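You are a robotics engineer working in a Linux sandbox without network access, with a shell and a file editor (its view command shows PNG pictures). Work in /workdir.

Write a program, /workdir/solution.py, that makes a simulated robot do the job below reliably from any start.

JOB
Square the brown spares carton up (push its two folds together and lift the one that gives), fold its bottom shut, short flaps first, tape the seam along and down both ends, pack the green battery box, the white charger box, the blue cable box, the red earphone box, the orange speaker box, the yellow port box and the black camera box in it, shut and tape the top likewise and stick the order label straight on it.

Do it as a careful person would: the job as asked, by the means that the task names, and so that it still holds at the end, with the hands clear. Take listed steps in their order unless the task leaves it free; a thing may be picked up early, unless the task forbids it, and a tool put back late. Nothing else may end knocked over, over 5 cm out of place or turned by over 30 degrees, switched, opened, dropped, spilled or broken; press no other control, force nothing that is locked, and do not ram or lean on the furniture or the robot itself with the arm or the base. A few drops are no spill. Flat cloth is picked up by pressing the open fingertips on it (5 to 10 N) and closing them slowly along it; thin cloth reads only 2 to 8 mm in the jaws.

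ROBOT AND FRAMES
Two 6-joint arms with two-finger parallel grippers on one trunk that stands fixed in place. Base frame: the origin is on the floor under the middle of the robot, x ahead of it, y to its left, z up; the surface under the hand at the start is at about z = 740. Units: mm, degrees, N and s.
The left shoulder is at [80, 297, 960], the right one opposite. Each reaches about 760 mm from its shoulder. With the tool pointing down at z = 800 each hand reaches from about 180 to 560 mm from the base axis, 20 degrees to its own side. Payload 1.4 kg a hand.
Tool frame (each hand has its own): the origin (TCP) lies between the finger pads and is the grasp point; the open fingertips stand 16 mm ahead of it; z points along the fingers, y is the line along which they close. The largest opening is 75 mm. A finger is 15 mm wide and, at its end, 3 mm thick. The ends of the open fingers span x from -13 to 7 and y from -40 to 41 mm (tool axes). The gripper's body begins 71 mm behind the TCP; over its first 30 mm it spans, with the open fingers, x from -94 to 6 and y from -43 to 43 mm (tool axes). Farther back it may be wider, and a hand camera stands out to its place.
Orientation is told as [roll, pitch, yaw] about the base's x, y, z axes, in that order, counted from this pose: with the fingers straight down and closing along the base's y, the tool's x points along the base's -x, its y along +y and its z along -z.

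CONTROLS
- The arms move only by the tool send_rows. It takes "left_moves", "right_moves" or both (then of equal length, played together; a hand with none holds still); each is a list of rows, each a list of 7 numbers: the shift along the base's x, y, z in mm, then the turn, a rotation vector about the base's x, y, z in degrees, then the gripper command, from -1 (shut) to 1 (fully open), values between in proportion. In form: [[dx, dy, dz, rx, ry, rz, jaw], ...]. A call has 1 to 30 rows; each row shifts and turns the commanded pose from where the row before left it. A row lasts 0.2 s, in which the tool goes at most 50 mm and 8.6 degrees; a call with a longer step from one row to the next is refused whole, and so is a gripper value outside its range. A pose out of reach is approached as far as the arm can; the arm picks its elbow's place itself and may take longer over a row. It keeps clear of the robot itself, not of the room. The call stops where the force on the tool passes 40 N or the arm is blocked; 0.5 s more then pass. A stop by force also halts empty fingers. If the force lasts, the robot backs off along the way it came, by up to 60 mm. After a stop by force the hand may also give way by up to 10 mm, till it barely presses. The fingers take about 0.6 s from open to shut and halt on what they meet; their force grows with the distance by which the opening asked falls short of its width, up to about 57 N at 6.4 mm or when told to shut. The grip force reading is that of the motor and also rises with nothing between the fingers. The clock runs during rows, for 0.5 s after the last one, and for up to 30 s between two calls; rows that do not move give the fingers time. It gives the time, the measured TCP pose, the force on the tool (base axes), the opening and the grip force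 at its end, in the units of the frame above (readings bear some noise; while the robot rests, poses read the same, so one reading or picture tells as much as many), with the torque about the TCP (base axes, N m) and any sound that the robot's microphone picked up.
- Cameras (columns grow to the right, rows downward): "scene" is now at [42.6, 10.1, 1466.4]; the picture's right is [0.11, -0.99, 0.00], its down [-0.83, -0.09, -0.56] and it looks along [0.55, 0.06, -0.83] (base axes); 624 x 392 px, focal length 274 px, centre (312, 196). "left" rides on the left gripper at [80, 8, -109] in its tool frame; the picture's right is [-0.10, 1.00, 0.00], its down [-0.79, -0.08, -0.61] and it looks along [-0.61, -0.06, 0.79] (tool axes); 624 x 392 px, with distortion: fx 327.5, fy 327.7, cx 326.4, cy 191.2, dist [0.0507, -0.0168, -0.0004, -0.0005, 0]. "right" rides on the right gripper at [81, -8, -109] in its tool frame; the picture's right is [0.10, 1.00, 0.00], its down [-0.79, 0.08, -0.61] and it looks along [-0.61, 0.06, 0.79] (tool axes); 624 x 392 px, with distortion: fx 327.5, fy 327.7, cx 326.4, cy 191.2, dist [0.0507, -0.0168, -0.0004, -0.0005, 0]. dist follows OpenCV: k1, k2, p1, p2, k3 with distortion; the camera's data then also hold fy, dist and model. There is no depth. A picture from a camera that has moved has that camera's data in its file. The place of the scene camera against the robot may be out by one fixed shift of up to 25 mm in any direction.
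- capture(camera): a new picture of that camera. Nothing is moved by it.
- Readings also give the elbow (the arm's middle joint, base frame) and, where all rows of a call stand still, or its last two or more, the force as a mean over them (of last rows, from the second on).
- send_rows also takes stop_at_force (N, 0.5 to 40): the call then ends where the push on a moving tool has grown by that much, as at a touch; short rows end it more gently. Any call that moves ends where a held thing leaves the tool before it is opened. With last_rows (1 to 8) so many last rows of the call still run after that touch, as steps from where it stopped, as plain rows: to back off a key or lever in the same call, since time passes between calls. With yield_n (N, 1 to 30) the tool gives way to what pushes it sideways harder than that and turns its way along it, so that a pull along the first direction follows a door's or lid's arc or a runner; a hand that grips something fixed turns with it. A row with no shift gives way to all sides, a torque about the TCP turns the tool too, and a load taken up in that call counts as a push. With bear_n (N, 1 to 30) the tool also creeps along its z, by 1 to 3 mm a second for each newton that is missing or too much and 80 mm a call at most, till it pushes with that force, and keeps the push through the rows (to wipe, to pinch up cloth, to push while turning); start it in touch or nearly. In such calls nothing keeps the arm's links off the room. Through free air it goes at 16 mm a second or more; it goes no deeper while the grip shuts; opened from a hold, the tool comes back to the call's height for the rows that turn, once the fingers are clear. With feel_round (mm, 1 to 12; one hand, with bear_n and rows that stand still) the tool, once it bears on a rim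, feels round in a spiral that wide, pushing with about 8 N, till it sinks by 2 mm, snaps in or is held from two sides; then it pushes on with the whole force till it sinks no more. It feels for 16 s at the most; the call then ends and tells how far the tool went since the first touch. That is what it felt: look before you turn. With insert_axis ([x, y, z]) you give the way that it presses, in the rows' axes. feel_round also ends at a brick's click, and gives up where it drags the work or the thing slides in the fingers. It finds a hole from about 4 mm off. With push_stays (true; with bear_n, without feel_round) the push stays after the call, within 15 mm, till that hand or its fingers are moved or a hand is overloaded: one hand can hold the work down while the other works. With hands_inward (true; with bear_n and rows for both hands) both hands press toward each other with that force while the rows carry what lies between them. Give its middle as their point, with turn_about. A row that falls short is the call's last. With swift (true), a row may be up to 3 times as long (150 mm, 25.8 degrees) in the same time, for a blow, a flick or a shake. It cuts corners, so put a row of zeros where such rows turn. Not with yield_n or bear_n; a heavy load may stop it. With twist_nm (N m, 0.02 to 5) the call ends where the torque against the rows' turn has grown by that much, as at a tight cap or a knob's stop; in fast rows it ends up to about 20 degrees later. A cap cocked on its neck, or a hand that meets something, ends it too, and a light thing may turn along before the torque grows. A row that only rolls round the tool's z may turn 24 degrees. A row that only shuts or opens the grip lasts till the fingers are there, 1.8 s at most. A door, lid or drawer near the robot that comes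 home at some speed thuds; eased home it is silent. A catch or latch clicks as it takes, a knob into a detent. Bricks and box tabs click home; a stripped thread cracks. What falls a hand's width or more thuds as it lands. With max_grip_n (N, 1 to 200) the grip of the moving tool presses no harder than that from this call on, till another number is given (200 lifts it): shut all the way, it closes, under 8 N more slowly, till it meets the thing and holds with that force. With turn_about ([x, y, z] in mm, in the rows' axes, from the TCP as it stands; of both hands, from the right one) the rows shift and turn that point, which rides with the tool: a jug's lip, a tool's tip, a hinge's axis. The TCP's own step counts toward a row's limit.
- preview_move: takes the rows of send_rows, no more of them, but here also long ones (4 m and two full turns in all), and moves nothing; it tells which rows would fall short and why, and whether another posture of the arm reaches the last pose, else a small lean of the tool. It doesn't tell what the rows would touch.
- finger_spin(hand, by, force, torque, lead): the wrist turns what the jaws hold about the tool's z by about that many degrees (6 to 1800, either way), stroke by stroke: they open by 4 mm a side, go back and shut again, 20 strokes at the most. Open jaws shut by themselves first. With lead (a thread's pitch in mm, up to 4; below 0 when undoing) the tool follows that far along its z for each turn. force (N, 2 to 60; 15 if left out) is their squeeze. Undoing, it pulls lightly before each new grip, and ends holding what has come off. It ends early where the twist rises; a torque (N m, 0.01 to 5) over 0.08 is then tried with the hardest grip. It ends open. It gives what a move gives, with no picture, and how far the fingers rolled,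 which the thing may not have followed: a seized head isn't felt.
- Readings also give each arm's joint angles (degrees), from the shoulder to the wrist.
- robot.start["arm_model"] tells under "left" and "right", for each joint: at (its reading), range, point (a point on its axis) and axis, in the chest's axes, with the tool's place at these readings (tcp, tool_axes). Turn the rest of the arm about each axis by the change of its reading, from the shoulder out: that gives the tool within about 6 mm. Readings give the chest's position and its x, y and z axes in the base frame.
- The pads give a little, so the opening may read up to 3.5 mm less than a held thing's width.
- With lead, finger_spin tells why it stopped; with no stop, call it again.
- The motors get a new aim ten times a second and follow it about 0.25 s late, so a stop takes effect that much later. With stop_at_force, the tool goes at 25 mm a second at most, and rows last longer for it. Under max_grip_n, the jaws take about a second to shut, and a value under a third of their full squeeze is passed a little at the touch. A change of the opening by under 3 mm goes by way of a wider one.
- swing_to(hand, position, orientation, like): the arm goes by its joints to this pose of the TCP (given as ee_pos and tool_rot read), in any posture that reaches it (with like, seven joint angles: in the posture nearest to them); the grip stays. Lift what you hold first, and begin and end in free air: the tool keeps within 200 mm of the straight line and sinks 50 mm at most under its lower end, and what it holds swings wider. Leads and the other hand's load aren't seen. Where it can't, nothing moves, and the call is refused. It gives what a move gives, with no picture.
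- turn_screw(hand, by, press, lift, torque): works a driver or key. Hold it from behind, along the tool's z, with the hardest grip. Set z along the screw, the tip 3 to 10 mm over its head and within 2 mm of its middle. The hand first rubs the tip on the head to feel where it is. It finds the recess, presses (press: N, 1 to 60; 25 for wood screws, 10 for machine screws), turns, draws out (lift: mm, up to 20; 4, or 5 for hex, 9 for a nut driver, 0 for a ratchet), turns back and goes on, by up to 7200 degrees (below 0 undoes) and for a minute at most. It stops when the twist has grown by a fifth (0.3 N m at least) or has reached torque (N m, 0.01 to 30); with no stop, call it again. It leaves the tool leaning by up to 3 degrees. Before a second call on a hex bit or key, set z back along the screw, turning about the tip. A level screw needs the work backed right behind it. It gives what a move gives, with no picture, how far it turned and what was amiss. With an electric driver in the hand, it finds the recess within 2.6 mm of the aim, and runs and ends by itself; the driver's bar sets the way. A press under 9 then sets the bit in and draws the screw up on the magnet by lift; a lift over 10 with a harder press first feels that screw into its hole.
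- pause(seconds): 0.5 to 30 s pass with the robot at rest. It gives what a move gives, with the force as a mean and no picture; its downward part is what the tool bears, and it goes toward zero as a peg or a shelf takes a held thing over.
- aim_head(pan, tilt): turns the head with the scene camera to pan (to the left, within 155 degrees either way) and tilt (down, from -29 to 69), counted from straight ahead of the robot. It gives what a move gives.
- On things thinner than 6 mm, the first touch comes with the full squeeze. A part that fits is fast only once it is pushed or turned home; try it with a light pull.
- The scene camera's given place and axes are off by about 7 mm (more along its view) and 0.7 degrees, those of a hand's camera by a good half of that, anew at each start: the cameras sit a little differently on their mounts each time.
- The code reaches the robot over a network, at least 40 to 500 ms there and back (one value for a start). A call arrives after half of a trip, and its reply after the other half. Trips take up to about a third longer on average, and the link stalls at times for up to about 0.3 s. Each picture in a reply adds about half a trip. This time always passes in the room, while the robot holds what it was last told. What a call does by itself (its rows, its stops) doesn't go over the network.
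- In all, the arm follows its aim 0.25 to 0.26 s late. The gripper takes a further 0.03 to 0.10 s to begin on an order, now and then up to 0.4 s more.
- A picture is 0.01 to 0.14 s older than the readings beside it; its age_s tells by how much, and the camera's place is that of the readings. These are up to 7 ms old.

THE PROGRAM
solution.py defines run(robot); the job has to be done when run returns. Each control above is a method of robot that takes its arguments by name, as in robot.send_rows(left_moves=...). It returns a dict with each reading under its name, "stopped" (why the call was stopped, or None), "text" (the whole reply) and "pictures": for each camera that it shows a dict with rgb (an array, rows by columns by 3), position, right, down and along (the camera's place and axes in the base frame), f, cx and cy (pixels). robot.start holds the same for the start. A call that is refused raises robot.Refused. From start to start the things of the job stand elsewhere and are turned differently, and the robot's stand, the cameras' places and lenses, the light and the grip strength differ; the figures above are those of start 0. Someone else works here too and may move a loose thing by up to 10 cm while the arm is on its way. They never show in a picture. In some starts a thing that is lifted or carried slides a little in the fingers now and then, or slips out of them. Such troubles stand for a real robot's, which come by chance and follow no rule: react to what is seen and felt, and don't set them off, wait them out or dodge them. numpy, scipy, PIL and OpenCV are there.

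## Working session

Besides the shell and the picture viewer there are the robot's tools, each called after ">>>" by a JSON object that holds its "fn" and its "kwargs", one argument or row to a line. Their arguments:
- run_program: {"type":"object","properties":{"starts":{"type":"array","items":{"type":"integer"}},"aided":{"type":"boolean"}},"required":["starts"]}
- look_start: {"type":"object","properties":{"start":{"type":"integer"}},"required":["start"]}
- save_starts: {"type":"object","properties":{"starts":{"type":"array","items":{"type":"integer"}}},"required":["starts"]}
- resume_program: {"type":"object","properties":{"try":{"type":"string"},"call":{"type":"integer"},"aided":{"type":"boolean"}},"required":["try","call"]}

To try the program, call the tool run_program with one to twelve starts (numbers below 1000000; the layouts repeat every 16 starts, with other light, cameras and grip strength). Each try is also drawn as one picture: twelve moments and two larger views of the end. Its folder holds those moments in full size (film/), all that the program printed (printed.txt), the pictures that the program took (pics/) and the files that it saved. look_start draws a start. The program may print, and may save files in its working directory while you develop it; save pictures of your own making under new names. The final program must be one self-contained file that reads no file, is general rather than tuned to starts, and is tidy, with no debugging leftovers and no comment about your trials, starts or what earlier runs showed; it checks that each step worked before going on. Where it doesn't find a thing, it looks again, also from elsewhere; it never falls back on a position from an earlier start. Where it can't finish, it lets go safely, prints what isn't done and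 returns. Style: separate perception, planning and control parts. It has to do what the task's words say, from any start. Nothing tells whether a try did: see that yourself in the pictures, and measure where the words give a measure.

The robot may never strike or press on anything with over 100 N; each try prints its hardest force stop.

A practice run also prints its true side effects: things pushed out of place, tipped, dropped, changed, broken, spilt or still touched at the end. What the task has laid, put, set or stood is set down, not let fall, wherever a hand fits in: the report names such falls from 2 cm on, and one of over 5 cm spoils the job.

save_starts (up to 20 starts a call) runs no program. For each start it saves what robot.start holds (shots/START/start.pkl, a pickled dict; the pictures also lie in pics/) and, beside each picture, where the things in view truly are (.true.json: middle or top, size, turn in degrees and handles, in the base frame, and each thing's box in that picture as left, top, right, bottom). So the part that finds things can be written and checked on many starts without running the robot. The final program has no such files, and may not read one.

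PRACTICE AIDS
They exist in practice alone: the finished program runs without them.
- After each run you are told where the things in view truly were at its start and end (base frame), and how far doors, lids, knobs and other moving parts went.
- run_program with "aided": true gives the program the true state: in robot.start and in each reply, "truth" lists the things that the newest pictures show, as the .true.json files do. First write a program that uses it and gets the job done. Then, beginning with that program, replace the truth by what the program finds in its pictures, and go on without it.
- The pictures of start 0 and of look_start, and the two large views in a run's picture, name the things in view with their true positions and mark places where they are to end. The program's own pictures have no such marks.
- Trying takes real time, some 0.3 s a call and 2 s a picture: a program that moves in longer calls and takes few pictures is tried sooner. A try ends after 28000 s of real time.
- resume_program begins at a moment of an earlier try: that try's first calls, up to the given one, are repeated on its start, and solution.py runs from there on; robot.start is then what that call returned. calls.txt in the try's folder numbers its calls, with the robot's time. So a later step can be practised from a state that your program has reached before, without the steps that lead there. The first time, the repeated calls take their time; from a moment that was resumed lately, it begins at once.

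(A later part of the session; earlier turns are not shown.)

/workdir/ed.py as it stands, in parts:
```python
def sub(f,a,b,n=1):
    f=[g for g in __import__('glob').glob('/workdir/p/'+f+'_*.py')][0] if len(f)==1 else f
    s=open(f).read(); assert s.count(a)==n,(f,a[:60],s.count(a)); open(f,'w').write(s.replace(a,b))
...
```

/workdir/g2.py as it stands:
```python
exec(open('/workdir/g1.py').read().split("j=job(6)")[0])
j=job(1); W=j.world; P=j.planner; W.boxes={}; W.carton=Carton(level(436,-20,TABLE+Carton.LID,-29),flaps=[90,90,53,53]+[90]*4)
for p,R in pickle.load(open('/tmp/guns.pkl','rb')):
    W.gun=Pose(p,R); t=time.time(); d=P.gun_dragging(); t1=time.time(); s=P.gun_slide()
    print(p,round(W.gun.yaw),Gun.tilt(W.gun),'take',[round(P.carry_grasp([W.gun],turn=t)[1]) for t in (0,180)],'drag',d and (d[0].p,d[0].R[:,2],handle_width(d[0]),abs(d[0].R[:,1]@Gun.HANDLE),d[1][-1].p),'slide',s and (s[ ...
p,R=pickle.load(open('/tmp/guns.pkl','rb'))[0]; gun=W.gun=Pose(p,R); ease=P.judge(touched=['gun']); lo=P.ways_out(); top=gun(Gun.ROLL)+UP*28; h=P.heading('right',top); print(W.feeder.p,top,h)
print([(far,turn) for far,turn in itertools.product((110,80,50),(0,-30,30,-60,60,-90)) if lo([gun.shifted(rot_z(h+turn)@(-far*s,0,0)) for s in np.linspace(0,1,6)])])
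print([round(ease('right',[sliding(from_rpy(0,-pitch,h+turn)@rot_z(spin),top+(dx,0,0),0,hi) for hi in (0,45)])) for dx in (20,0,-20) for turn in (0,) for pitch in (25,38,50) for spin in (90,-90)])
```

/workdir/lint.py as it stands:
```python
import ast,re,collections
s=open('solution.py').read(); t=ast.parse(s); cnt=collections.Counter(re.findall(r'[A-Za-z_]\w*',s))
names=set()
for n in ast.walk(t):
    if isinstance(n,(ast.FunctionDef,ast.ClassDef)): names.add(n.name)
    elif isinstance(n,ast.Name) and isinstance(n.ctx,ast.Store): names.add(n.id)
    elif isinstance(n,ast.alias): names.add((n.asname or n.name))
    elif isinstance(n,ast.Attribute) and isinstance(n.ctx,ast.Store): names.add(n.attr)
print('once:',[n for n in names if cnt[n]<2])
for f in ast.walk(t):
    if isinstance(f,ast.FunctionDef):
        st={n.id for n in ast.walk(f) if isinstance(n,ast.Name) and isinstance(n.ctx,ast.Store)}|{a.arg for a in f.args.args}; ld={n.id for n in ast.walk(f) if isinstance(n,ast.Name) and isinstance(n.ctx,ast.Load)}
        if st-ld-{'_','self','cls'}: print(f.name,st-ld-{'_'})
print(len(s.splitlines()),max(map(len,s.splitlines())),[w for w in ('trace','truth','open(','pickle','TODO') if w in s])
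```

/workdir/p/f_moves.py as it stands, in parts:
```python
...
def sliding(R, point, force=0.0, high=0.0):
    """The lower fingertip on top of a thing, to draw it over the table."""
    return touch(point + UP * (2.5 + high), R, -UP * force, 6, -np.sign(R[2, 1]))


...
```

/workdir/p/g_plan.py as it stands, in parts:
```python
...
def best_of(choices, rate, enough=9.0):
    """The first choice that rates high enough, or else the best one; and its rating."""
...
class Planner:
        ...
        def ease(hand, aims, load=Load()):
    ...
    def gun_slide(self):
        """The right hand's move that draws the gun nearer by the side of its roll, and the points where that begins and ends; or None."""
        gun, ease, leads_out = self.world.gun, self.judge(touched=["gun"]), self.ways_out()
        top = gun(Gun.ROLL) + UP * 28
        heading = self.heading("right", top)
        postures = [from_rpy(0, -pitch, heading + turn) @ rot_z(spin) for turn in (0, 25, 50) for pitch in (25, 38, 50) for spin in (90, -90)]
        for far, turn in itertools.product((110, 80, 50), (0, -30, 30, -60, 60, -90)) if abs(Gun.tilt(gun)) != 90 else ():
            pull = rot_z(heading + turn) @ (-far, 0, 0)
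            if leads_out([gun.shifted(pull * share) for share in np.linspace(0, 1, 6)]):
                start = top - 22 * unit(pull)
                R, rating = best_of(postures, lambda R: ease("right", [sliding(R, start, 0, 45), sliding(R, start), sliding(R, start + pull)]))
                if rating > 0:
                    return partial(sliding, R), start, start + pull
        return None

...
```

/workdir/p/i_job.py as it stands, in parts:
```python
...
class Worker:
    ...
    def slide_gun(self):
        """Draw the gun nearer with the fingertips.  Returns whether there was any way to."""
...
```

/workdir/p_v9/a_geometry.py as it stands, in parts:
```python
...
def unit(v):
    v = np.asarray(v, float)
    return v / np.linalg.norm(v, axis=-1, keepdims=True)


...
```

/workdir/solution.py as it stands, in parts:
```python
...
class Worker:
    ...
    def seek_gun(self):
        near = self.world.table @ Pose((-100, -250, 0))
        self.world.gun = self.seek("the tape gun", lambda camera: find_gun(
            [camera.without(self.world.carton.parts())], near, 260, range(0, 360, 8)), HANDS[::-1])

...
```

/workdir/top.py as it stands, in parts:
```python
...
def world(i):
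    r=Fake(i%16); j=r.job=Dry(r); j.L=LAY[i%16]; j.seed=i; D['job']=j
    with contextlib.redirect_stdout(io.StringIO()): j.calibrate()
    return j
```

```bash
cd /workdir; cat > e1.py <<'E'
from ed import *
sub('g','''                start = top - 22 * unit(pull)
                R, rating = best_of(postures, lambda R: ease("right", [sliding(R, start, 0, 45), sliding(R, start), sliding(R, start + pull)]))
                if rating > 0:
                    return partial(sliding, R), start, start + pull
''','''                for start in (top - behind * unit(pull) for behind in (22, 10, 0)):
                    R, rating = best_of(postures, lambda R: ease("right", [sliding(R, start, 0, 45), sliding(R, start), sliding(R, start + pull)]))
                    if rating > 0:
                        return partial(sliding, R), start, start + pull
''')
E
PYTHONPATH=. python3 e1.py; OMP_NUM_THREADS=1 timeout 100 python3 g2.py & OMP_NUM_THREADS=1 timeout 150 python3 fake.py 0:16 'failed|CRASH|Stopped|dragging'; wait; grep -n "class Gun" -A45 p/c_things.py
```

```text
[ 643.3 -471.4  769. ] 70 0 take [-111, -111] drag None slide (array([ 0.6, -0.1, -0.8]), (array([ 659.6, -441. ,  797. ]), array([ 552.5, -415.8,  797. ]))) 0.0 0.0
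[ 634.  -482.1  769. ] 93 0 take [-111, -111] drag None slide (array([ 0.4, -0.1, -0.9]), (array([ 648.4, -455.1,  797. ]), array([ 542. , -427.1,  797. ]))) 0.0 0.0
[ 629.8 -502.4  769. ] 112 0 take [-111, -111] drag None slide (array([ 0.4, -0.1, -0.9]), (array([ 634. , -480.2,  797. ]), array([ 529. , -447.2,  797. ]))) 0.0 0.0
[ 728. -431.  815.] [ 649.9 -438.7  797. ] -13.22870033246714
[(110, 0), (110, -30), (80, 0)]
[-21, -21, 2, 2, 4, 4, 18, 18, 20, 20, 21, 21, 30, 31, 31, 30, 31, 30]
146:class Gun:
147-    """The tape gun.  Lying on its plate, its x runs from the handle to the roller and its z is up.
148-
149-    Out of a slip it may come to rest tipped about its x: on the rim of its roll, on its roller, or with the plate on top.
150-    """
151-
152-    # For each of these tilts: the one at which it is let go to roll it back, and the one that it then comes to rest at.
153-    ROLLED_BACK = {-90: (-28, 0), 90: (28, 0), 180: (-96, -90)}
154-    HANDLE, ROLLER_RADIUS, WEIGHT = vec(128, 24, 36), 12.0, 4.1
155-    ROLLER, ROLL, MASS_CENTRE = vec(140, -57, 0), vec(33, 5, 0), vec(15, -10, -4)
156-    PLATE = np.array([(x, y, z) for x, y in ((-43, -36), (-43, 21), (62, 21), (142, -48), (136, -60)) for z in (-29, -25)], float)
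157-
158-    @classmethod
159-    def blocks(cls, pose):
160-        """The handle, the roll, the head and the plate under them."""
161-        return [Block(pose @ Pose((-91, -18, 0)), cls.HANDLE), span(pose, (-21, 87), (-49, 59), (-29, 27)),
162-                span(pose, (70, 165), (-72, -20), (-29, 29)), span(pose, (-43, -21), (-36, 22), (-29, -25))]
163-
164-    @staticmethod
165-    def wheel(middle, radius, faces):
166-        return middle + [(radius * cos(a), radius * sin(a), z) for a in range(0, 360, 15) for z in faces]
167-
168-    @classmethod
169-    def parts(cls, pose):
170-        """The coloured parts: the handle and the roll."""
171-        handle = [Block(cls.blocks(pose)[0].pose, cls.HANDLE - bevel).corners for bevel in ((0, 10, 0), (0, 0, 12))]
172-        return [np.vstack(handle), pose(cls.wheel(cls.ROLL, 54, (-24, 24)))]
173-
174-    @classmethod
175-    def parts_beside_plate(cls, pose):
176-        handle, roll = cls.parts(Pose())
177-        return [pose(np.minimum(handle, (-58, 99, 99))), pose(roll[roll[:, 1] > 25])]
178-
179-    @classmethod
180-    @lru_cache(maxsize=None)
181-    def settled(cls, tilt, slopes=range(-25, 26)):
182-        """Its pose on the table at a tilt and the slope that has it lowest, in a level frame on the floor under it."""
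183-        hull = np.vstack([*cls.parts(Pose()), cls.PLATE, cls.wheel(cls.ROLL, 38, [27]), cls.wheel(cls.ROLLER, cls.ROLLER_RADIUS, (-26, 26))])
184-        turns = (rot_y(slope) @ rot_x(tilt) for slope in slopes)
185-        return min((Pose(UP * (TABLE - (hull @ R[2]).min()), R) for R in turns), key=lambda pose: pose(cls.MASS_CENTRE)[2])
186-
187-    @staticmethod
188-    def tilt(pose):
189-        """To the nearest quarter turn."""
190-        return (90 * round(atan2(*pose.R[2, 1:]) / 90) + 90) % 360 - 90
191-
```

```bash
cd /workdir; diff -u p_v9/i_job.py p/i_job.py
```

```text
--- p_v9/i_job.py	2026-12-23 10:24:31.177359497 +0000
+++ p/i_job.py	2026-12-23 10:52:49.444799871 +0000
@@ -174,6 +174,7 @@
             world.missed.append(expected)
             return None
         world.missed.clear()
+        world.lifted.discard(box.name)
         world.boxes.update({box.name: box, **find_neighbours(camera, world, box)})
         return box
 
@@ -260,6 +261,7 @@
                 self.world.fumbles.append(planned.pose @ grasp)
             elif box.size[2] == planned.size[2] and max(box.pose.gap(planned.pose)) < 15 and self.planner.clears_boxes(hand, box, grasp):
                 del self.world.boxes[name]
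+                self.world.lifted.add(name)
                 self.take(hand, reaching(box, grasp), [box_width(box, grasp), *box.size], box_load(box, grasp), self.BOX_GRIP)
                 return chosen
         raise Failed(f"the {name} box is never where it was seen")
@@ -283,16 +285,29 @@
         """Draw the gun out from where it cannot be taken up.  Returns whether there was any way to."""
         plan = self.planner.gun_dragging()
         trace("dragging", plan and plan[1][::5])
-        if plan:
-            grasp, places = plan
-            ways = [reaching_gun(place, grasp) for place in places]
-            self.go_alone("right", ways[0][0])
-            self.grip("right", ways[0], Gun.HANDLE[1:] - 2, self.FULL_GRIP)
-            self.rig.move(speed=50, turn=20, right=[way[-1].shifted(UP * 4).opened(0) for way in ways])
-            self.rig.move(rest=3, right=[ways[-1][-1].opened(0), ways[-1][-1]])
-            self.world.gun = places[-1]
-            self.rig.move(speed=70, right=ways[-1][::-1])
-        return plan is not None
+        if plan is None:
+            return self.slide_gun()
+        grasp, places = plan
+        ways = [reaching_gun(place, grasp) for place in places]
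+        self.go_alone("right", ways[0][0])
+        self.grip("right", ways[0], Gun.HANDLE[1:] - 2, self.FULL_GRIP)
+        self.rig.move(speed=50, turn=20, right=[way[-1].shifted(UP * 4).opened(0) for way in ways])
+        self.rig.move(rest=3, right=[ways[-1][-1].opened(0), ways[-1][-1]])
+        self.world.gun = places[-1]
+        self.rig.move(speed=70, right=ways[-1][::-1])
+        return True
+
+    def slide_gun(self):
+        """Draw the gun nearer with the fingertips.  Returns whether there was any way to."""
+        plan = self.planner.gun_slide()
+        trace("sliding", plan and plan[1:])
+        if plan is None:
+            return False
+        on_top, start, end = plan
+        self.go_alone("right", on_top(start, 0, 45))
+        self.slide("right", on_top, start, end, 8.0, 4.0)
+        self.world.gun = self.world.gun.shifted(end - start)
+        return True
 
     def lay_gun_flat(self):
         """Find the gun.  If it is tipped, roll it back on to its plate, a quarter turn at a time."""
@@ -335,8 +350,7 @@
                 ("stand the carton upright", partial(self.stand, 1)),
                 ("draw the carton near", lambda: self.draw(self.planner.open_carton().lid)),
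                 *[(f"pack the {name} box", partial(self.pack, name)) for name in Planner.STOWAGE],
-                ("bring the carton to the middle", lambda: self.draw(self.planner.open_carton().lid, slack=2.0)), *closing("top"),
-                ("stick the label on", self.label), ("put the tape gun back", self.put_gun_back)]
+                *closing("top"), ("stick the label on", self.label), ("put the tape gun back", self.put_gun_back)]
 
     def run(self):
         """Take the steps in their order.  If one cannot be done, all that is still done is to put the gun back."""
@@ -368,12 +382,13 @@
                     raise
 
     def take_stock(self):
-        """See where the carton and the gun have got to.  Long flaps that are not taped spring up."""
+        """See where the carton and the gun have got to.  Long flaps that are not taped spring up, and a short one may stand between them."""
         if self.world.carton.lean > 5:
             self.turn_over()
         carton = self.world.carton
-        sprung = [carton.folded(90, 90, angle, angle) for angle in (25, 52) if carton.stands and carton.flaps[carton.upper][0] > 60]
-        self.see_carton(carton, *sprung)
+        short, long = carton.flaps[carton.upper].reshape(2, 2)
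+        flaps = [(90, 90, 25, 25), (90, 90, 52, 52)] + ([(0, 90, 0, 0), (90, 0, 0, 0)] if long.max() < 15 and carton.askew else [])
+        self.see_carton(carton, *[carton.folded(*angles) for angles in flaps if carton.stands and short.min() > 60])
         self.seek_gun()
 
     # ---- getting ready
@@ -415,6 +430,7 @@
         if chosen:
             hand, _, place, way = chosen
             self.put(hand, way)
+            self.world.lifted.discard(box.name)
         else:
             chosen = self.planner.slide(self.box(box.name))
             trace("slide", chosen and chosen[::2])
@@ -618,6 +634,10 @@
 
     def fold_short(self):
         """Fold the short flaps in, well past shut, and hold them there so that they come to rest shut."""
+        if self.world.carton.pose.R[2, 2] > 0:
+            self.draw(self.planner.open_carton().lid, slack=2.0)
+        else:
+            self.draw(level(*self.work.p, -90), slack=3.2)
         lid = self.world.carton.lid
         folds = self.planner.short_folds(lid)
 
@@ -630,7 +650,9 @@
         self.rig.pause(12)
         self.rig.move(speed=100, **ways(SHORT_RELEASE))
         standing, self.world.carton = self.world.carton, self.world.carton.folded(90, 90, 0, 0)
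-        self.see_carton(self.world.carton, standing)
+        self.see_carton(self.world.carton, standing.folded(0, 0, 0, 0))
+        if self.world.carton.lid.gap(lid)[0] > 25:
+            raise Failed("the carton has moved while its short flaps were folded")
         if self.world.carton.flaps[standing.upper][:2].min() < 60:
             raise Failed("the short flaps do not stay down")
 
@@ -689,6 +711,8 @@
     def tape(self):
         if self.world.carton.flaps[self.world.carton.upper].min() > 80 and self.is_taped():
             return
+        if self.world.carton.flaps[self.world.carton.upper][:2].min() < 60:
+            self.fold_short()
         self.draw(self.work, slack=1.6 if self.planner.taping_ease(self.world.carton.lid) > -1 else 0.6)
         lid = self.world.carton.lid
         self.move_gun(self.gun_parking, lambda gun: max(gun.gap(self.gun_parking)) < 20 and self.planner.tape_grasp(lid, gun)[1] > 0)
@@ -806,7 +830,7 @@
         """Put a box into the carton.  It is in once the jaws have held it all the way to its place there."""
         if self.world.carton.pose.R[2, 2] < 0.99:
             raise Failed("the carton has fallen over")
-        if name not in self.world.boxes and self.has_fallen_in(name):
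+        if name not in self.world.boxes and name in self.world.lifted and self.has_fallen_in(name):
             return
         for _ in range(6):
             chosen = self.take_box(name, self.planner.packing)
@@ -821,7 +845,7 @@
         trace("stowed", self.world.packed[name].pose.p, place)
 
     def has_fallen_in(self, name):
-        """Look for a box that is lost, in the carton and on the table.  Returns whether it is in the carton."""
+        """Look for a box that is lost from the hand, in the carton and on the table.  Returns whether it is in the carton."""
         lid = self.world.carton.lid
         expected = Box(name, lid.shifted(-UP * 80))
         self.go_alone("left", self.planner.view_from("left", expected.pose.p, 370, UP, 0))
@@ -834,6 +858,7 @@
             except Failed:
                 if score < 0.2:
                     raise
+                print(f"Not sure: the {name} box is nowhere on the table, and shows only faintly in the carton.")
         self.world.packed[name] = box.at(lid.inv() @ box.pose)
         return True
 
```

```bash
cd /workdir; python3 mk.py final; python3 lint.py; cp solution.py final_v7.py; rm -rf p_v10; cp -r p p_v10; awk '{ if (length($0)>148) print FILENAME": "FNR": "length($0) }' final_v7.py; cat mk.py | head -50; cat > x_slide.py <<'E'
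def after(job):
    job.seek_gun()
    print("gun", job.world.gun.p, job.world.gun.yaw)
    print("slid", job.slide_gun())
    print("expected", job.world.gun.p, job.world.gun.yaw)
    job.seek_gun()
    print("gun", job.world.gun.p, job.world.gun.yaw)
E
python3 mk.py last=1 extra=x_slide.py limit=120
```

```text
once: ['__call__', '__matmul__']
rim_points {'camera'}
3241 148 ['trace']
# mk.py final | mk.py [last=N] [from=RUN:STEP] [snap=tag:cam+cam,...] [extra=file] [skip=a,b]
import sys,glob,re,pickle,os
from lib import load
A=dict(a.split('=',1) if '=' in a else (a,1) for a in sys.argv[1:])
s=''.join(open(f).read() for f in sorted(glob.glob('/workdir/p/[a-z]_*.py')))
if 'final' in A:
    s=''.join(l for l in s.splitlines(True) if not re.search(r'(?<![\w.])trace\(',l))
else:
    first=0
    if 'from' in A:
        run,first=A['from'].split(':'); first=int(first)
        n,kw=[(n,kw) for n,fn,kw,r in load(run,False) if fn=='state' and kw['step']==first][0]
        s+='\nN0=%d\nSTATE=%r\n'%(n,pickle.dumps(kw)); print('resume at call',n)
    snap={k:v.split('+') for k,v in (e.split(':') for e in A['snap'].split(','))} if 'snap' in A else {}
    s+='\nFIRST=%d;LAST=%s;SNAP=%r;SKIP=(%s);LIMIT=%s\n'%(first,A.get('last',99),snap,A.get('skip','-1')+',',A.get('limit',3600))+open('/workdir/dev.py').read()
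    if 'extra' in A: s+=open(A['extra']).read()
compile(s,'solution.py','exec'); open('/workdir/solution.py','w').write(s); os.system('date')
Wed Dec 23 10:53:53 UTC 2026
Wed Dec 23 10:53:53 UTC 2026
```

>>> {"fn": "run_program", "kwargs": {
  "starts": [1,6],
  "aided": true
}}

```text
start 1: the program ran to its end; ended at 99 s after 43 calls; force stops 0; side effects: pk gun was pushed out of place; picture: runs/101_start1/film.png
truly, at the start (base frame, mm): brown spares carton middle [481.0, -13.0, 742.0], turned -78.0 degrees; green battery box middle [421.0, 178.0, 749.0], turned -148.0 degrees; brown spares carton inside top [437.0, -22.0, 828.0], turned -78.0 degrees; white charger box middle [668.0, 93.0, 757.0], turned -106.0 degrees; blue cable box middle [521.0, 216.0, 752.0], turned -36.0 degrees; red earphone box middle [330.0, 151.0, 754.0], turned 172.0 degrees; orange speaker box middle [680.0, 304.0, 753.0], turned 73.0 degrees; yellow port box middle [378.0, -378.0, 750.0], turned -55.0 degrees; black camera box middle [624.0, 223.0, 751.0], turned -133.0 degrees; order label middle [728.0, -431.0, 815.0], turned -120.0 degrees; brown spares carton back bottom flap middle [425.0, -199.0, 752.0], turned to 0.0 degrees (shut 90.0, open 0.0); brown spares carton front bottom flap middle [389.0, -33.0, 742.0], turned to 0.0 degrees (shut 90.0, open 0.0); brown spares carton left bottom flap middle [385.0, 3.0, 749.0], turned to 0.0 degrees (shut 90.0, open 0.0); brown spares carton left wall middle [473.0, 22.0, 749.0], turned to 2.0 degrees (shut 90.0, open 0.0); brown spares carton back wall middle [517.0, -179.0, 752.0], turned to 178.0 degrees (shut 90.0, open 0.0); brown spares carton left top flap middle [561.0, 41.0, 749.0],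 turned to 0.0 degrees (shut 90.0, open 0.0)
truly, at the end (base frame, mm): brown spares carton middle [481.0, -13.0, 742.0], turned -78.0 degrees; green battery box middle [421.0, 178.0, 749.0], turned -148.0 degrees; brown spares carton inside top [437.0, -22.0, 828.0], turned -78.0 degrees; white charger box middle [668.0, 93.0, 757.0], turned -106.0 degrees; blue cable box middle [521.0, 216.0, 752.0], turned -36.0 degrees; red earphone box middle [330.0, 151.0, 754.0], turned 172.0 degrees; orange speaker box middle [680.0, 304.0, 753.0], turned 73.0 degrees; yellow port box middle [378.0, -378.0, 750.0], turned -55.0 degrees; black camera box middle [624.0, 223.0, 751.0], turned -133.0 degrees; order label middle [728.0, -431.0, 815.0], turned -120.0 degrees; brown spares carton back bottom flap middle [425.0, -199.0, 752.0], turned to 0.0 degrees (shut 90.0, open 0.0); red tape gun middle [426.0, -487.0, 769.0], turned 5.0 degrees
truly, parts that move: brown spares carton back bottom flap turns from 90 (shut) to 0 (open) degrees: 0 at the start, 0 to 0 on the way, 0 at the end; brown spares carton front bottom flap turns from 90 (shut) to 0 (open) degrees: 0 at the start, 0 to 0 on the way, 0 at the end; brown spares carton left bottom flap turns from 90 (shut) to 0 (open) degrees: 0 at the start, 0 to 0 on the way, 0 at the end; brown spares carton left wall turns from 90 (shut) to 0 (open) degrees: 2 at the start, 2 to 2 on the way, 2 at the end; brown spares carton back wall turns from 90 (shut) to 0 (open) degrees: 178 at the start, 178 to 178 on the way, 178 at the end; brown spares carton left top flap turns from 90 (shut) to 0 (open) degrees: 0 at the start, 0 to 0 on the way, 0 at the end; brown spares carton front top flap turns from 90 (shut) to 0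 (open) degrees: 0 at the start, 0 to 0 on the way, 0 at the end; brown spares carton back top flap turns from 90 (shut) to 0 (open) degrees: 0 at the start, 0 to 0 on the way, 0 at the end
gun [ 502.2 -403.5  769. ] 6.258171395652573
slid True
expected [ 427.9 -484.6  769. ] 6.258171395652573
gun [ 430.1 -481.5  769. ] 5.579336695005733
#43 98s end real 75 cpu 6

start 6: the program ran to its end; ended at 91 s after 41 calls; force stops 0; side effects: pk gun was pushed out of place; picture: runs/101_start6/film.png
truly, at the start (base frame, mm): brown spares carton middle [395.0, 74.0, 742.0], turned -92.0 degrees; green battery box middle [420.0, 323.0, 749.0], turned 61.0 degrees; brown spares carton inside top [351.0, 76.0, 828.0], turned -92.0 degrees; white charger box middle [292.0, 290.0, 757.0], turned -71.0 degrees; blue cable box middle [575.0, 249.0, 752.0], turned 171.0 degrees; red earphone box middle [258.0, 402.0, 754.0], turned -28.0 degrees; orange speaker box middle [539.0, 353.0, 753.0], turned -30.0 degrees; yellow port box middle [265.0, -277.0, 750.0], turned -89.0 degrees; black camera box middle [398.0, 413.0, 751.0], turned 1.0 degrees; order label middle [645.0, -331.0, 815.0], turned -124.0 degrees; brown spares carton back bottom flap middle [295.0, -92.0, 752.0], turned to 0.0 degrees (shut 90.0, open 0.0); brown spares carton front bottom flap middle [301.0, 78.0, 742.0], turned to 0.0 degrees (shut 90.0, open 0.0); brown spares carton back wall middle [388.0, -96.0, 752.0], turned to 178.0 degrees (shut 90.0, open 0.0); brown spares carton left bottom flap middle [307.0, 113.0, 749.0], turned to 0.0 degrees (shut 90.0, open 0.0); brown spares carton left wall middle [397.0, 109.0, 749.0], turned to 2.0 degrees (shut 90.0, open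 0.0); brown spares carton back top flap middle [482.0, -99.0, 752.0], turned to 0.0 degrees (shut 90.0, open 0.0)
truly, at the end (base frame, mm): brown spares carton middle [395.0, 74.0, 742.0], turned -92.0 degrees; green battery box middle [420.0, 323.0, 749.0], turned 61.0 degrees; brown spares carton inside top [351.0, 76.0, 828.0], turned -92.0 degrees; white charger box middle [292.0, 290.0, 757.0], turned -71.0 degrees; blue cable box middle [575.0, 249.0, 752.0], turned 171.0 degrees; red earphone box middle [258.0, 402.0, 754.0], turned -28.0 degrees; orange speaker box middle [539.0, 353.0, 753.0], turned -30.0 degrees; yellow port box middle [265.0, -277.0, 750.0], turned -89.0 degrees; black camera box middle [398.0, 413.0, 751.0], turned 1.0 degrees; order label middle [645.0, -331.0, 815.0], turned -124.0 degrees; red tape gun middle [343.0, -404.0, 769.0], turned 5.0 degrees; brown spares carton right bottom flap middle [297.0, -127.0, 745.0], turned to -0.0 degrees (shut 90.0, open 0.0); brown spares carton left bottom flap middle [307.0, 113.0, 749.0], turned to 0.0 degrees (shut 90.0, open 0.0); brown spares carton back bottom flap middle [295.0, -92.0, 752.0], turned to 0.0 degrees (shut 90.0, open 0.0); brown spares carton back wall middle [388.0, -96.0, 752.0], turned to 178.0 degrees (shut 90.0, open 0.0); brown spares carton left wall middle [397.0, 109.0, 749.0], turned to 2.0 degrees (shut 90.0, open 0.0)
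truly, parts that move: brown spares carton back bottom flap turns from 90 (shut) to 0 (open) degrees: 0 at the start, 0 to 0 on the way, 0 at the end; brown spares carton front bottom flap turns from 90 (shut) to 0 (open) degrees: 0 at the start, 0 to 0 on the way, 0 at the end; brown spares carton back wall turns from 90 (shut) to 0 (open) degrees: 178 at the start, 178 to 178 on the way, 178 at the end; brown spares carton left bottom flap turns from 90 (shut) to 0 (open) degrees: 0 at the start, 0 to 0 on the way, 0 at the end; brown spares carton left wall turns from 90 (shut) to 0 (open) degrees: 2 at the start, 2 to 2 on the way, 2 at the end; brown spares carton back top flap turns from 90 (shut) to 0 (open) degrees: 0 at the start, 0 to 0 on the way, 0 at the end; brown spares carton left top flap turns from 90 (shut) to 0 (open) degrees: 0 at the start, 0 to 0 on the way, 0 at the end; brown spares carton front top flap turns from 90 (shut) to 0 (open) degrees: 0 at the start, 0 to 0 on the way, 0 at the end
gun [ 398.3 -302.8  769. ] 6.059844239732326
slid True
expected [ 342.4 -397.5  769. ] 6.059844239732326
gun [ 342.7 -398.7  769. ] 5.401891337316962
#41 91s end real 70 cpu 6
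```

```bash
cd /workdir; cp final_v7.py solution.py
```

```text
(no output)
```

>>> {"fn": "run_program", "kwargs": {
  "starts": [332,333,334,335,336,337,338,339,340,341,342,343]
}}

```text
start 332: the program ran to its end; ended at 1028 s after 493 calls; force stops 0; side effects: none; picture: runs/102_start332/film.png
truly, at the start (base frame, mm): brown spares carton middle [411.0, -13.0, 742.0], turned -88.0 degrees; green battery box middle [467.0, 193.0, 749.0], turned -117.0 degrees; brown spares carton inside top [367.0, -15.0, 828.0], turned -88.0 degrees; white charger box middle [581.0, 145.0, 757.0], turned 12.0 degrees; blue cable box middle [591.0, 327.0, 752.0], turned -174.0 degrees; red earphone box middle [292.0, 251.0, 754.0], turned -63.0 degrees; orange speaker box middle [272.0, 159.0, 753.0], turned -174.0 degrees; yellow port box middle [288.0, -342.0, 750.0], turned -72.0 degrees; black camera box middle [381.0, 210.0, 751.0], turned -159.0 degrees; order label middle [641.0, -430.0, 815.0], turned -135.0 degrees; brown spares carton back bottom flap middle [324.0, -186.0, 752.0], turned to 0.0 degrees (shut 90.0, open 0.0); brown spares carton left bottom flap middle [320.0, 19.0, 749.0], turned to 0.0 degrees (shut 90.0, open 0.0); brown spares carton front bottom flap middle [318.0, -16.0, 742.0], turned to 0.0 degrees (shut 90.0, open 0.0); brown spares carton left wall middle [410.0, 22.0, 749.0], turned to 2.0 degrees (shut 90.0, open 0.0); brown spares carton back wall middle [418.0, -183.0, 752.0], turned to 178.0 degrees (shut 90.0, open 0.0); brown spares carton left top flap middle [500.0, 26.0, 749.0], turned to 0.0 degrees (shut 90.0, open 0.0)
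truly, at the end (base frame, mm): brown spares carton middle [459.0, 62.0, 792.0], turned -28.0 degrees; order label middle [420.0, -63.0, 845.0], turned -117.0 degrees; brown spares carton back top flap middle [402.0, -55.0, 843.0], turned to 90.2 degrees (shut 90.0, open 0.0); brown spares carton back wall middle [382.0, -94.0, 792.0], turned to 91.4 degrees (shut 90.0, open 0.0); brown spares carton left top flap middle [351.0, 22.0, 839.0], turned to 90.0 degrees (shut 90.0, open 0.0); red tape gun middle [397.0, -407.0, 769.0], turned 5.0 degrees; brown spares carton left wall middle [312.0, 41.0, 792.0], turned to 88.6 degrees (shut 90.0, open 0.0); brown spares carton front top flap middle [439.0, 24.0, 843.0], turned to 90.2 degrees (shut 90.0, open 0.0); brown spares carton right top flap middle [490.0, -53.0, 839.0], turned to 90.0 degrees (shut 90.0, open 0.0)
truly, parts that move: brown spares carton back bottom flap turns from 90 (shut) to 0 (open) degrees: 0 at the start, 0 to 90.3 on the way, 90 at the end; brown spares carton left bottom flap turns from 90 (shut) to 0 (open) degrees: 0 at the start, 0 to 147.1 on the way, 89.7 at the end; brown spares carton front bottom flap turns from 90 (shut) to 0 (open) degrees: 0 at the start, -0.5 to 90.3 on the way, 90 at the end; brown spares carton left wall turns from 90 (shut) to 0 (open) degrees: 2 at the start, 2 to 135 on the way, 88.6 at the end; brown spares carton back wall turns from 90 (shut) to 0 (open) degrees: 178 at the start, 45 to 178 on the way, 91.4 at the end; brown spares carton left top flap turns from 90 (shut) to 0 (open) degrees: 0 at the start, -0.3 to 145.9 on the way, 90 at the end; brown spares carton back top flap turns from 90 (shut) to 0 (open) degrees: 0 at the start, -1.6 to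 90.3 on the way, 90.2 at the end; brown spares carton front top flap turns from 90 (shut) to 0 (open) degrees: 0 at the start, 0 to 90.3 on the way, 90.2 at the end
The order is packed, taped and labelled.

start 333: the program ran to its end; ended at 1325 s after 559 calls; force stops 0; side effects: none; picture: runs/102_start333/film.png
truly, at the start (base frame, mm): brown spares carton middle [485.0, -22.0, 742.0], turned -97.0 degrees; green battery box middle [647.0, 178.0, 749.0], turned -165.0 degrees; brown spares carton inside top [441.0, -17.0, 828.0], turned -97.0 degrees; white charger box middle [418.0, 159.0, 757.0], turned -19.0 degrees; blue cable box middle [641.0, -160.0, 752.0], turned 147.0 degrees; red earphone box middle [543.0, 206.0, 754.0], turned 25.0 degrees; orange speaker box middle [556.0, 314.0, 753.0], turned 155.0 degrees; yellow port box middle [393.0, -358.0, 750.0], turned -76.0 degrees; black camera box middle [362.0, 262.0, 751.0], turned -11.0 degrees; order label middle [749.0, -395.0, 815.0], turned -138.0 degrees; brown spares carton back bottom flap middle [372.0, -180.0, 752.0], turned to 0.0 degrees (shut 90.0, open 0.0); brown spares carton front bottom flap middle [392.0, -11.0, 742.0], turned to 0.0 degrees (shut 90.0, open 0.0); brown spares carton back wall middle [465.0, -191.0, 752.0], turned to 178.0 degrees (shut 90.0, open 0.0); brown spares carton left bottom flap middle [400.0, 23.0, 749.0], turned to 0.0 degrees (shut 90.0, open 0.0); brown spares carton left wall middle [489.0, 13.0, 749.0], turned to 2.0 degrees (shut 90.0, open 0.0); brown spares carton back top flap middle [558.0, -202.0, 752.0], turned to 0.0 degrees (shut 90.0, open 0.0)
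truly, at the end (base frame, mm): brown spares carton middle [477.0, 57.0, 792.0], turned -31.0 degrees; order label middle [429.0, -65.0, 845.0], turned -122.0 degrees; brown spares carton back top flap middle [413.0, -57.0, 843.0], turned to 90.3 degrees (shut 90.0, open 0.0); brown spares carton back wall middle [391.0, -93.0, 792.0], turned to 91.5 degrees (shut 90.0, open 0.0); brown spares carton left top flap middle [368.0, 24.0, 839.0], turned to 90.0 degrees (shut 90.0, open 0.0); brown spares carton left wall middle [330.0, 45.0, 792.0], turned to 88.5 degrees (shut 90.0, open 0.0); brown spares carton front top flap middle [455.0, 20.0, 843.0], turned to 90.2 degrees (shut 90.0, open 0.0); brown spares carton right top flap middle [501.0, -60.0, 839.0], turned to 90.0 degrees (shut 90.0, open 0.0); red tape gun middle [498.0, -410.0, 769.0], turned 5.0 degrees; brown spares carton back bottom flap middle [413.0, -57.0, 742.0], turned to 90.0 degrees (shut 90.0, open 0.0)
truly, parts that move: brown spares carton back bottom flap turns from 90 (shut) to 0 (open) degrees: 0 at the start, 0 to 90.3 on the way, 90 at the end; brown spares carton front bottom flap turns from 90 (shut) to 0 (open) degrees: 0 at the start, -0.7 to 90.3 on the way, 90 at the end; brown spares carton back wall turns from 90 (shut) to 0 (open) degrees: 178 at the start, 45 to 178 on the way, 91.5 at the end; brown spares carton left bottom flap turns from 90 (shut) to 0 (open) degrees: 0 at the start, 0 to 150.8 on the way, 89.7 at the end; brown spares carton left wall turns from 90 (shut) to 0 (open) degrees: 2 at the start, 2 to 135 on the way, 88.5 at the end; brown spares carton back top flap turns from 90 (shut) to 0 (open) degrees: 0 at the start, -1.5 to 90.3 on the way, 90.3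 at the end; brown spares carton left top flap turns from 90 (shut) to 0 (open) degrees: 0 at the start, 0 to 141.4 on the way, 90 at the end; brown spares carton front top flap turns from 90 (shut) to 0 (open) degrees: 0 at the start, 0 to 90.3 on the way, 90.2 at the end
Drawing back, as stopped in row 8 (left hand): the arm was blocked (hand on something outside); the commanded pose is now the measured one.
Drawing back, as the carton leans on the robot.
Drawing back, as the left hand has missed its grasp.
The order is packed, taped and labelled.

start 334: the program ran to its end; ended at 1017 s after 497 calls; force stops 0; side effects: none; picture: runs/102_start334/film.png
truly, at the start (base frame, mm): brown spares carton middle [384.0, 27.0, 742.0], turned -89.0 degrees; green battery box middle [382.0, 243.0, 749.0], turned -172.0 degrees; brown spares carton inside top [339.0, 26.0, 828.0], turned -89.0 degrees; white charger box middle [529.0, 246.0, 757.0], turned -84.0 degrees; blue cable box middle [591.0, 34.0, 752.0], turned 92.0 degrees; red earphone box middle [274.0, 233.0, 754.0], turned -178.0 degrees; orange speaker box middle [591.0, 138.0, 753.0], turned 133.0 degrees; yellow port box middle [309.0, -320.0, 750.0], turned -91.0 degrees; black camera box middle [527.0, 343.0, 751.0], turned 163.0 degrees; brown spares carton left wall middle [383.0, 62.0, 749.0], turned to 2.0 degrees (shut 90.0, open 0.0); brown spares carton left bottom flap middle [293.0, 60.0, 749.0], turned to 0.0 degrees (shut 90.0, open 0.0); brown spares carton left top flap middle [473.0, 64.0, 749.0], turned to 0.0 degrees (shut 90.0, open 0.0); brown spares carton front bottom flap middle [290.0, 25.0, 742.0], turned to 0.0 degrees (shut 90.0, open 0.0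); brown spares carton back bottom flap middle [294.0, -145.0, 752.0], turned to 0.0 degrees (shut 90.0, open 0.0); brown spares carton front top flap middle [478.0, 29.0, 742.0], turned to 0.0 degrees (shut 90.0, open 0.0); brown spares carton back wall middle [387.0, -143.0, 752.0], turned to 178.0 degrees (shut 90.0, open 0.0)
truly, at the end (base frame, mm): brown spares carton middle [452.0, 61.0, 792.0], turned -27.0 degrees; order label middle [413.0, -62.0, 845.0], turned -116.0 degrees; brown spares carton back top flap middle [396.0, -57.0, 843.0], turned to 90.2 degrees (shut 90.0, open 0.0); red tape gun middle [403.0, -357.0, 769.0], turned 6.0 degrees; brown spares carton back wall middle [376.0, -96.0, 792.0], turned to 91.4 degrees (shut 90.0, open 0.0); brown spares carton left top flap middle [344.0, 19.0, 839.0], turned to 90.0 degrees (shut 90.0, open 0.0); brown spares carton left wall middle [305.0, 38.0, 792.0], turned to 88.6 degrees (shut 90.0, open 0.0); brown spares carton front top flap middle [432.0, 22.0, 843.0], turned to 90.2 degrees (shut 90.0, open 0.0); brown spares carton right top flap middle [484.0, -54.0, 839.0], turned to 90.0 degrees (shut 90.0, open 0.0)
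truly, parts that move: brown spares carton left wall turns from 90 (shut) to 0 (open) degrees: 2 at the start, 2 to 135 on the way, 88.6 at the end; brown spares carton left bottom flap turns from 90 (shut) to 0 (open) degrees: 0 at the start, 0 to 148.7 on the way, 89.7 at the end; brown spares carton left top flap turns from 90 (shut) to 0 (open) degrees: 0 at the start, -0.5 to 145.9 on the way, 90 at the end; brown spares carton front bottom flap turns from 90 (shut) to 0 (open) degrees: 0 at the start, -0.1 to 90.3 on the way, 90 at the end; brown spares carton back bottom flap turns from 90 (shut) to 0 (open) degrees: 0 at the start, 0 to 90.3 on the way, 90 at the end; brown spares carton front top flap turns from 90 (shut) to 0 (open) degrees: 0 at the start, 0 to 90.3 on the way, 90.2 at the end; brown spares carton back wall turns from 90 (shut) to 0 (open) degrees: 178 at the start, 45 to 178 on the way, 91.4 at the end; brown spares carton back top flap turns from 90 (shut) to 0 (open) degrees: 0 at the start, -1.4 to 90.3 on the way, 90.2 at the end
The order is packed, taped and labelled.

start 335: the program ran to its end; ended at 1089 s after 516 calls; force stops 0; side effects: none; picture: runs/102_start335/film.png
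truly, at the start (base frame, mm): brown spares carton middle [442.0, 14.0, 742.0], turned -76.0 degrees; green battery box middle [480.0, 229.0, 749.0], turned -152.0 degrees; brown spares carton inside top [398.0, 3.0, 828.0], turned -76.0 degrees; white charger box middle [363.0, 198.0, 757.0], turned -40.0 degrees; blue cable box middle [599.0, 231.0, 752.0], turned -86.0 degrees; red earphone box middle [333.0, 285.0, 754.0], turned -99.0 degrees; orange speaker box middle [536.0, 362.0, 753.0], turned -75.0 degrees; yellow port box middle [345.0, -327.0, 750.0], turned -100.0 degrees; black camera box middle [421.0, 325.0, 751.0], turned 45.0 degrees; order label middle [748.0, -350.0, 815.0], turned -127.0 degrees; brown spares carton back bottom flap middle [393.0, -174.0, 752.0], turned to 0.0 degrees (shut 90.0, open 0.0); brown spares carton front bottom flap middle [351.0, -9.0, 742.0], turned to 0.0 degrees (shut 90.0, open 0.0); brown spares carton left bottom flap middle [346.0, 26.0, 749.0], turned to 0.0 degrees (shut 90.0, open 0.0); brown spares carton back wall middle [484.0, -151.0, 752.0], turned to 178.0 degrees (shut 90.0, open 0.0); brown spares carton left wall middle [433.0, 48.0, 749.0], turned to 2.0 degrees (shut 90.0, open 0.0); brown spares carton back top flap middle [575.0, -127.0, 752.0], turned to 0.0 degrees (shut 90.0, open 0.0)
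truly, at the end (base frame, mm): brown spares carton middle [466.0, 59.0, 792.0], turned -27.0 degrees; order label middle [425.0, -73.0, 845.0], turned -117.0 degrees; brown spares carton back top flap middle [411.0, -60.0, 843.0], turned to 90.2 degrees (shut 90.0, open 0.0); brown spares carton back wall middle [392.0, -98.0, 792.0], turned to 91.4 degrees (shut 90.0, open 0.0); brown spares carton left top flap middle [359.0, 16.0, 839.0], turned to 89.9 degrees (shut 90.0, open 0.0); red tape gun middle [446.0, -358.0, 769.0], turned 5.0 degrees; brown spares carton left wall middle [320.0, 35.0, 792.0], turned to 88.6 degrees (shut 90.0, open 0.0); brown spares carton front top flap middle [447.0, 20.0, 843.0], turned to 90.2 degrees (shut 90.0, open 0.0); brown spares carton right top flap middle [499.0, -56.0, 839.0], turned to 89.9 degrees (shut 90.0, open 0.0)
truly, parts that move: brown spares carton back bottom flap turns from 90 (shut) to 0 (open) degrees: 0 at the start, 0 to 90.3 on the way, 90 at the end; brown spares carton front bottom flap turns from 90 (shut) to 0 (open) degrees: 0 at the start, -0.2 to 90.3 on the way, 90 at the end; brown spares carton left bottom flap turns from 90 (shut) to 0 (open) degrees: 0 at the start, 0 to 150 on the way, 89.7 at the end; brown spares carton back wall turns from 90 (shut) to 0 (open) degrees: 178 at the start, 45 to 178 on the way, 91.4 at the end; brown spares carton left wall turns from 90 (shut) to 0 (open) degrees: 2 at the start, 2 to 135 on the way, 88.6 at the end; brown spares carton back top flap turns from 90 (shut) to 0 (open) degrees: 0 at the start, -2.4 to 90.3 on the way, 90.2 at the end; brown spares carton left top flap turns from 90 (shut) to 0 (open) degrees: 0 at the start, 0 to 145.9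 on the way, 89.9 at the end; brown spares carton front top flap turns from 90 (shut) to 0 (open) degrees: 0 at the start, 0 to 90.3 on the way, 90.2 at the end
Drawing back, as stopped in row 18 (right hand): the held thing left the tool; the commanded pose is now the measured one.
The order is packed, taped and labelled.

start 336: the program ran to its end; ended at 1035 s after 504 calls; force stops 0; side effects: none; picture: runs/102_start336/film.png
truly, at the start (base frame, mm): brown spares carton middle [473.0, 75.0, 742.0], turned -93.0 degrees; green battery box middle [448.0, 280.0, 749.0], turned 18.0 degrees; brown spares carton inside top [428.0, 78.0, 828.0], turned -93.0 degrees; white charger box middle [670.0, 267.0, 757.0], turned -80.0 degrees; blue cable box middle [664.0, 361.0, 752.0], turned 154.0 degrees; red earphone box middle [353.0, 334.0, 754.0], turned -74.0 degrees; orange speaker box middle [561.0, 253.0, 753.0], turned -110.0 degrees; yellow port box middle [396.0, -295.0, 750.0], turned -60.0 degrees; black camera box middle [667.0, 99.0, 751.0], turned -27.0 degrees; order label middle [728.0, -385.0, 815.0], turned -133.0 degrees; brown spares carton back bottom flap middle [370.0, -89.0, 752.0], turned to 0.0 degrees (shut 90.0, open 0.0); brown spares carton left bottom flap middle [385.0, 115.0, 749.0], turned to 0.0 degrees (shut 90.0, open 0.0); brown spares carton back wall middle [464.0, -94.0, 752.0], turned to 178.0 degrees (shut 90.0, open 0.0); brown spares carton front bottom flap middle [379.0, 80.0, 742.0], turned to 0.0 degrees (shut 90.0, open 0.0); brown spares carton left wall middle [475.0, 111.0, 749.0], turned to 2.0 degrees (shut 90.0, open 0.0); brown spares carton back top flap middle [558.0, -99.0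, 752.0], turned to 0.0 degrees (shut 90.0, open 0.0)
truly, at the end (base frame, mm): brown spares carton middle [481.0, 55.0, 792.0], turned -32.0 degrees; order label middle [432.0, -70.0, 845.0], turned -122.0 degrees; brown spares carton back top flap middle [415.0, -57.0, 843.0], turned to 90.2 degrees (shut 90.0, open 0.0); brown spares carton left top flap middle [371.0, 23.0, 839.0], turned to 90.0 degrees (shut 90.0, open 0.0); brown spares carton back wall middle [392.0, -94.0, 792.0], turned to 91.4 degrees (shut 90.0, open 0.0); brown spares carton left wall middle [334.0, 46.0, 792.0], turned to 88.6 degrees (shut 90.0, open 0.0); brown spares carton front top flap middle [458.0, 19.0, 843.0], turned to 90.2 degrees (shut 90.0, open 0.0); brown spares carton right top flap middle [503.0, -62.0, 839.0], turned to 90.0 degrees (shut 90.0, open 0.0); red tape gun middle [500.0, -355.0, 769.0], turned 5.0 degrees
truly, parts that move: brown spares carton back bottom flap turns from 90 (shut) to 0 (open) degrees: 0 at the start, 0 to 90.3 on the way, 90 at the end; brown spares carton left bottom flap turns from 90 (shut) to 0 (open) degrees: 0 at the start, 0 to 146.6 on the way, 89.7 at the end; brown spares carton back wall turns from 90 (shut) to 0 (open) degrees: 178 at the start, 45 to 178 on the way, 91.4 at the end; brown spares carton front bottom flap turns from 90 (shut) to 0 (open) degrees: 0 at the start, -0.5 to 90.3 on the way, 90 at the end; brown spares carton left wall turns from 90 (shut) to 0 (open) degrees: 2 at the start, 2 to 135 on the way, 88.6 at the end; brown spares carton back top flap turns from 90 (shut) to 0 (open) degrees: 0 at the start, -1.7 to 90.3 on the way, 90.2 at the end; brown spares carton left top flap turns from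 90 (shut) to 0 (open) degrees: 0 at the start, -2 to 145.8 on the way, 90 at the end; brown spares carton front top flap turns from 90 (shut) to 0 (open) degrees: 0 at the start, 0 to 90.3 on the way, 90.2 at the end
The order is packed, taped and labelled.

start 337: the program ran to its end; ended at 1100 s after 528 calls; force stops 0; side effects: none; picture: runs/102_start337/film.png
truly, at the start (base frame, mm): brown spares carton middle [481.0, -13.0, 742.0], turned -78.0 degrees; green battery box middle [421.0, 178.0, 749.0], turned -148.0 degrees; brown spares carton inside top [437.0, -22.0, 828.0], turned -78.0 degrees; white charger box middle [668.0, 93.0, 757.0], turned -106.0 degrees; blue cable box middle [521.0, 216.0, 752.0], turned -36.0 degrees; red earphone box middle [330.0, 151.0, 754.0], turned 172.0 degrees; orange speaker box middle [680.0, 304.0, 753.0], turned 73.0 degrees; yellow port box middle [378.0, -378.0, 750.0], turned -55.0 degrees; black camera box middle [624.0, 223.0, 751.0], turned -133.0 degrees; order label middle [728.0, -431.0, 815.0], turned -120.0 degrees; brown spares carton back bottom flap middle [425.0, -199.0, 752.0], turned to 0.0 degrees (shut 90.0, open 0.0); brown spares carton front bottom flap middle [389.0, -33.0, 742.0], turned to 0.0 degrees (shut 90.0, open 0.0); brown spares carton left bottom flap middle [385.0, 3.0, 749.0], turned to 0.0 degrees (shut 90.0, open 0.0); brown spares carton back wall middle [517.0, -179.0, 752.0], turned to 178.0 degrees (shut 90.0, open 0.0); brown spares carton left wall middle [473.0, 22.0, 749.0], turned to 2.0 degrees (shut 90.0, open 0.0); brown spares carton back top flap middle [608.0, -159.0, 752.0], turned to 0.0 degrees (shut 90.0, open 0.0)
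truly, at the end (base frame, mm): brown spares carton middle [476.0, 53.0, 792.0], turned -31.0 degrees; order label middle [426.0, -71.0, 845.0], turned -120.0 degrees; brown spares carton back top flap middle [412.0, -61.0, 843.0], turned to 90.2 degrees (shut 90.0, open 0.0); brown spares carton back wall middle [390.0, -98.0, 792.0], turned to 91.4 degrees (shut 90.0, open 0.0); brown spares carton left top flap middle [366.0, 18.0, 839.0], turned to 89.9 degrees (shut 90.0, open 0.0); brown spares carton left wall middle [328.0, 40.0, 792.0], turned to 88.6 degrees (shut 90.0, open 0.0); brown spares carton front top flap middle [454.0, 16.0, 843.0], turned to 90.2 degrees (shut 90.0, open 0.0); brown spares carton right top flap middle [500.0, -64.0, 839.0], turned to 89.9 degrees (shut 90.0, open 0.0); red tape gun middle [502.0, -411.0, 769.0], turned 5.0 degrees
truly, parts that move: brown spares carton back bottom flap turns from 90 (shut) to 0 (open) degrees: 0 at the start, 0 to 90.3 on the way, 90 at the end; brown spares carton front bottom flap turns from 90 (shut) to 0 (open) degrees: 0 at the start, -0.5 to 90.3 on the way, 90 at the end; brown spares carton left bottom flap turns from 90 (shut) to 0 (open) degrees: 0 at the start, 0 to 150.3 on the way, 89.7 at the end; brown spares carton back wall turns from 90 (shut) to 0 (open) degrees: 178 at the start, 45 to 178 on the way, 91.4 at the end; brown spares carton left wall turns from 90 (shut) to 0 (open) degrees: 2 at the start, 2 to 135 on the way, 88.6 at the end; brown spares carton back top flap turns from 90 (shut) to 0 (open) degrees: 0 at the start, -1 to 90.3 on the way, 90.2 at the end; brown spares carton left top flap turns from 90 (shut) to 0 (open) degrees: 0 at the start, -0.4 to 145.9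 on the way, 89.9 at the end; brown spares carton front top flap turns from 90 (shut) to 0 (open) degrees: 0 at the start, -0.1 to 90.3 on the way, 90.2 at the end
The order is packed, taped and labelled.

start 338: the program ran to its end; ended at 1218 s after 500 calls; force stops 0; side effects: none; picture: runs/102_start338/film.png
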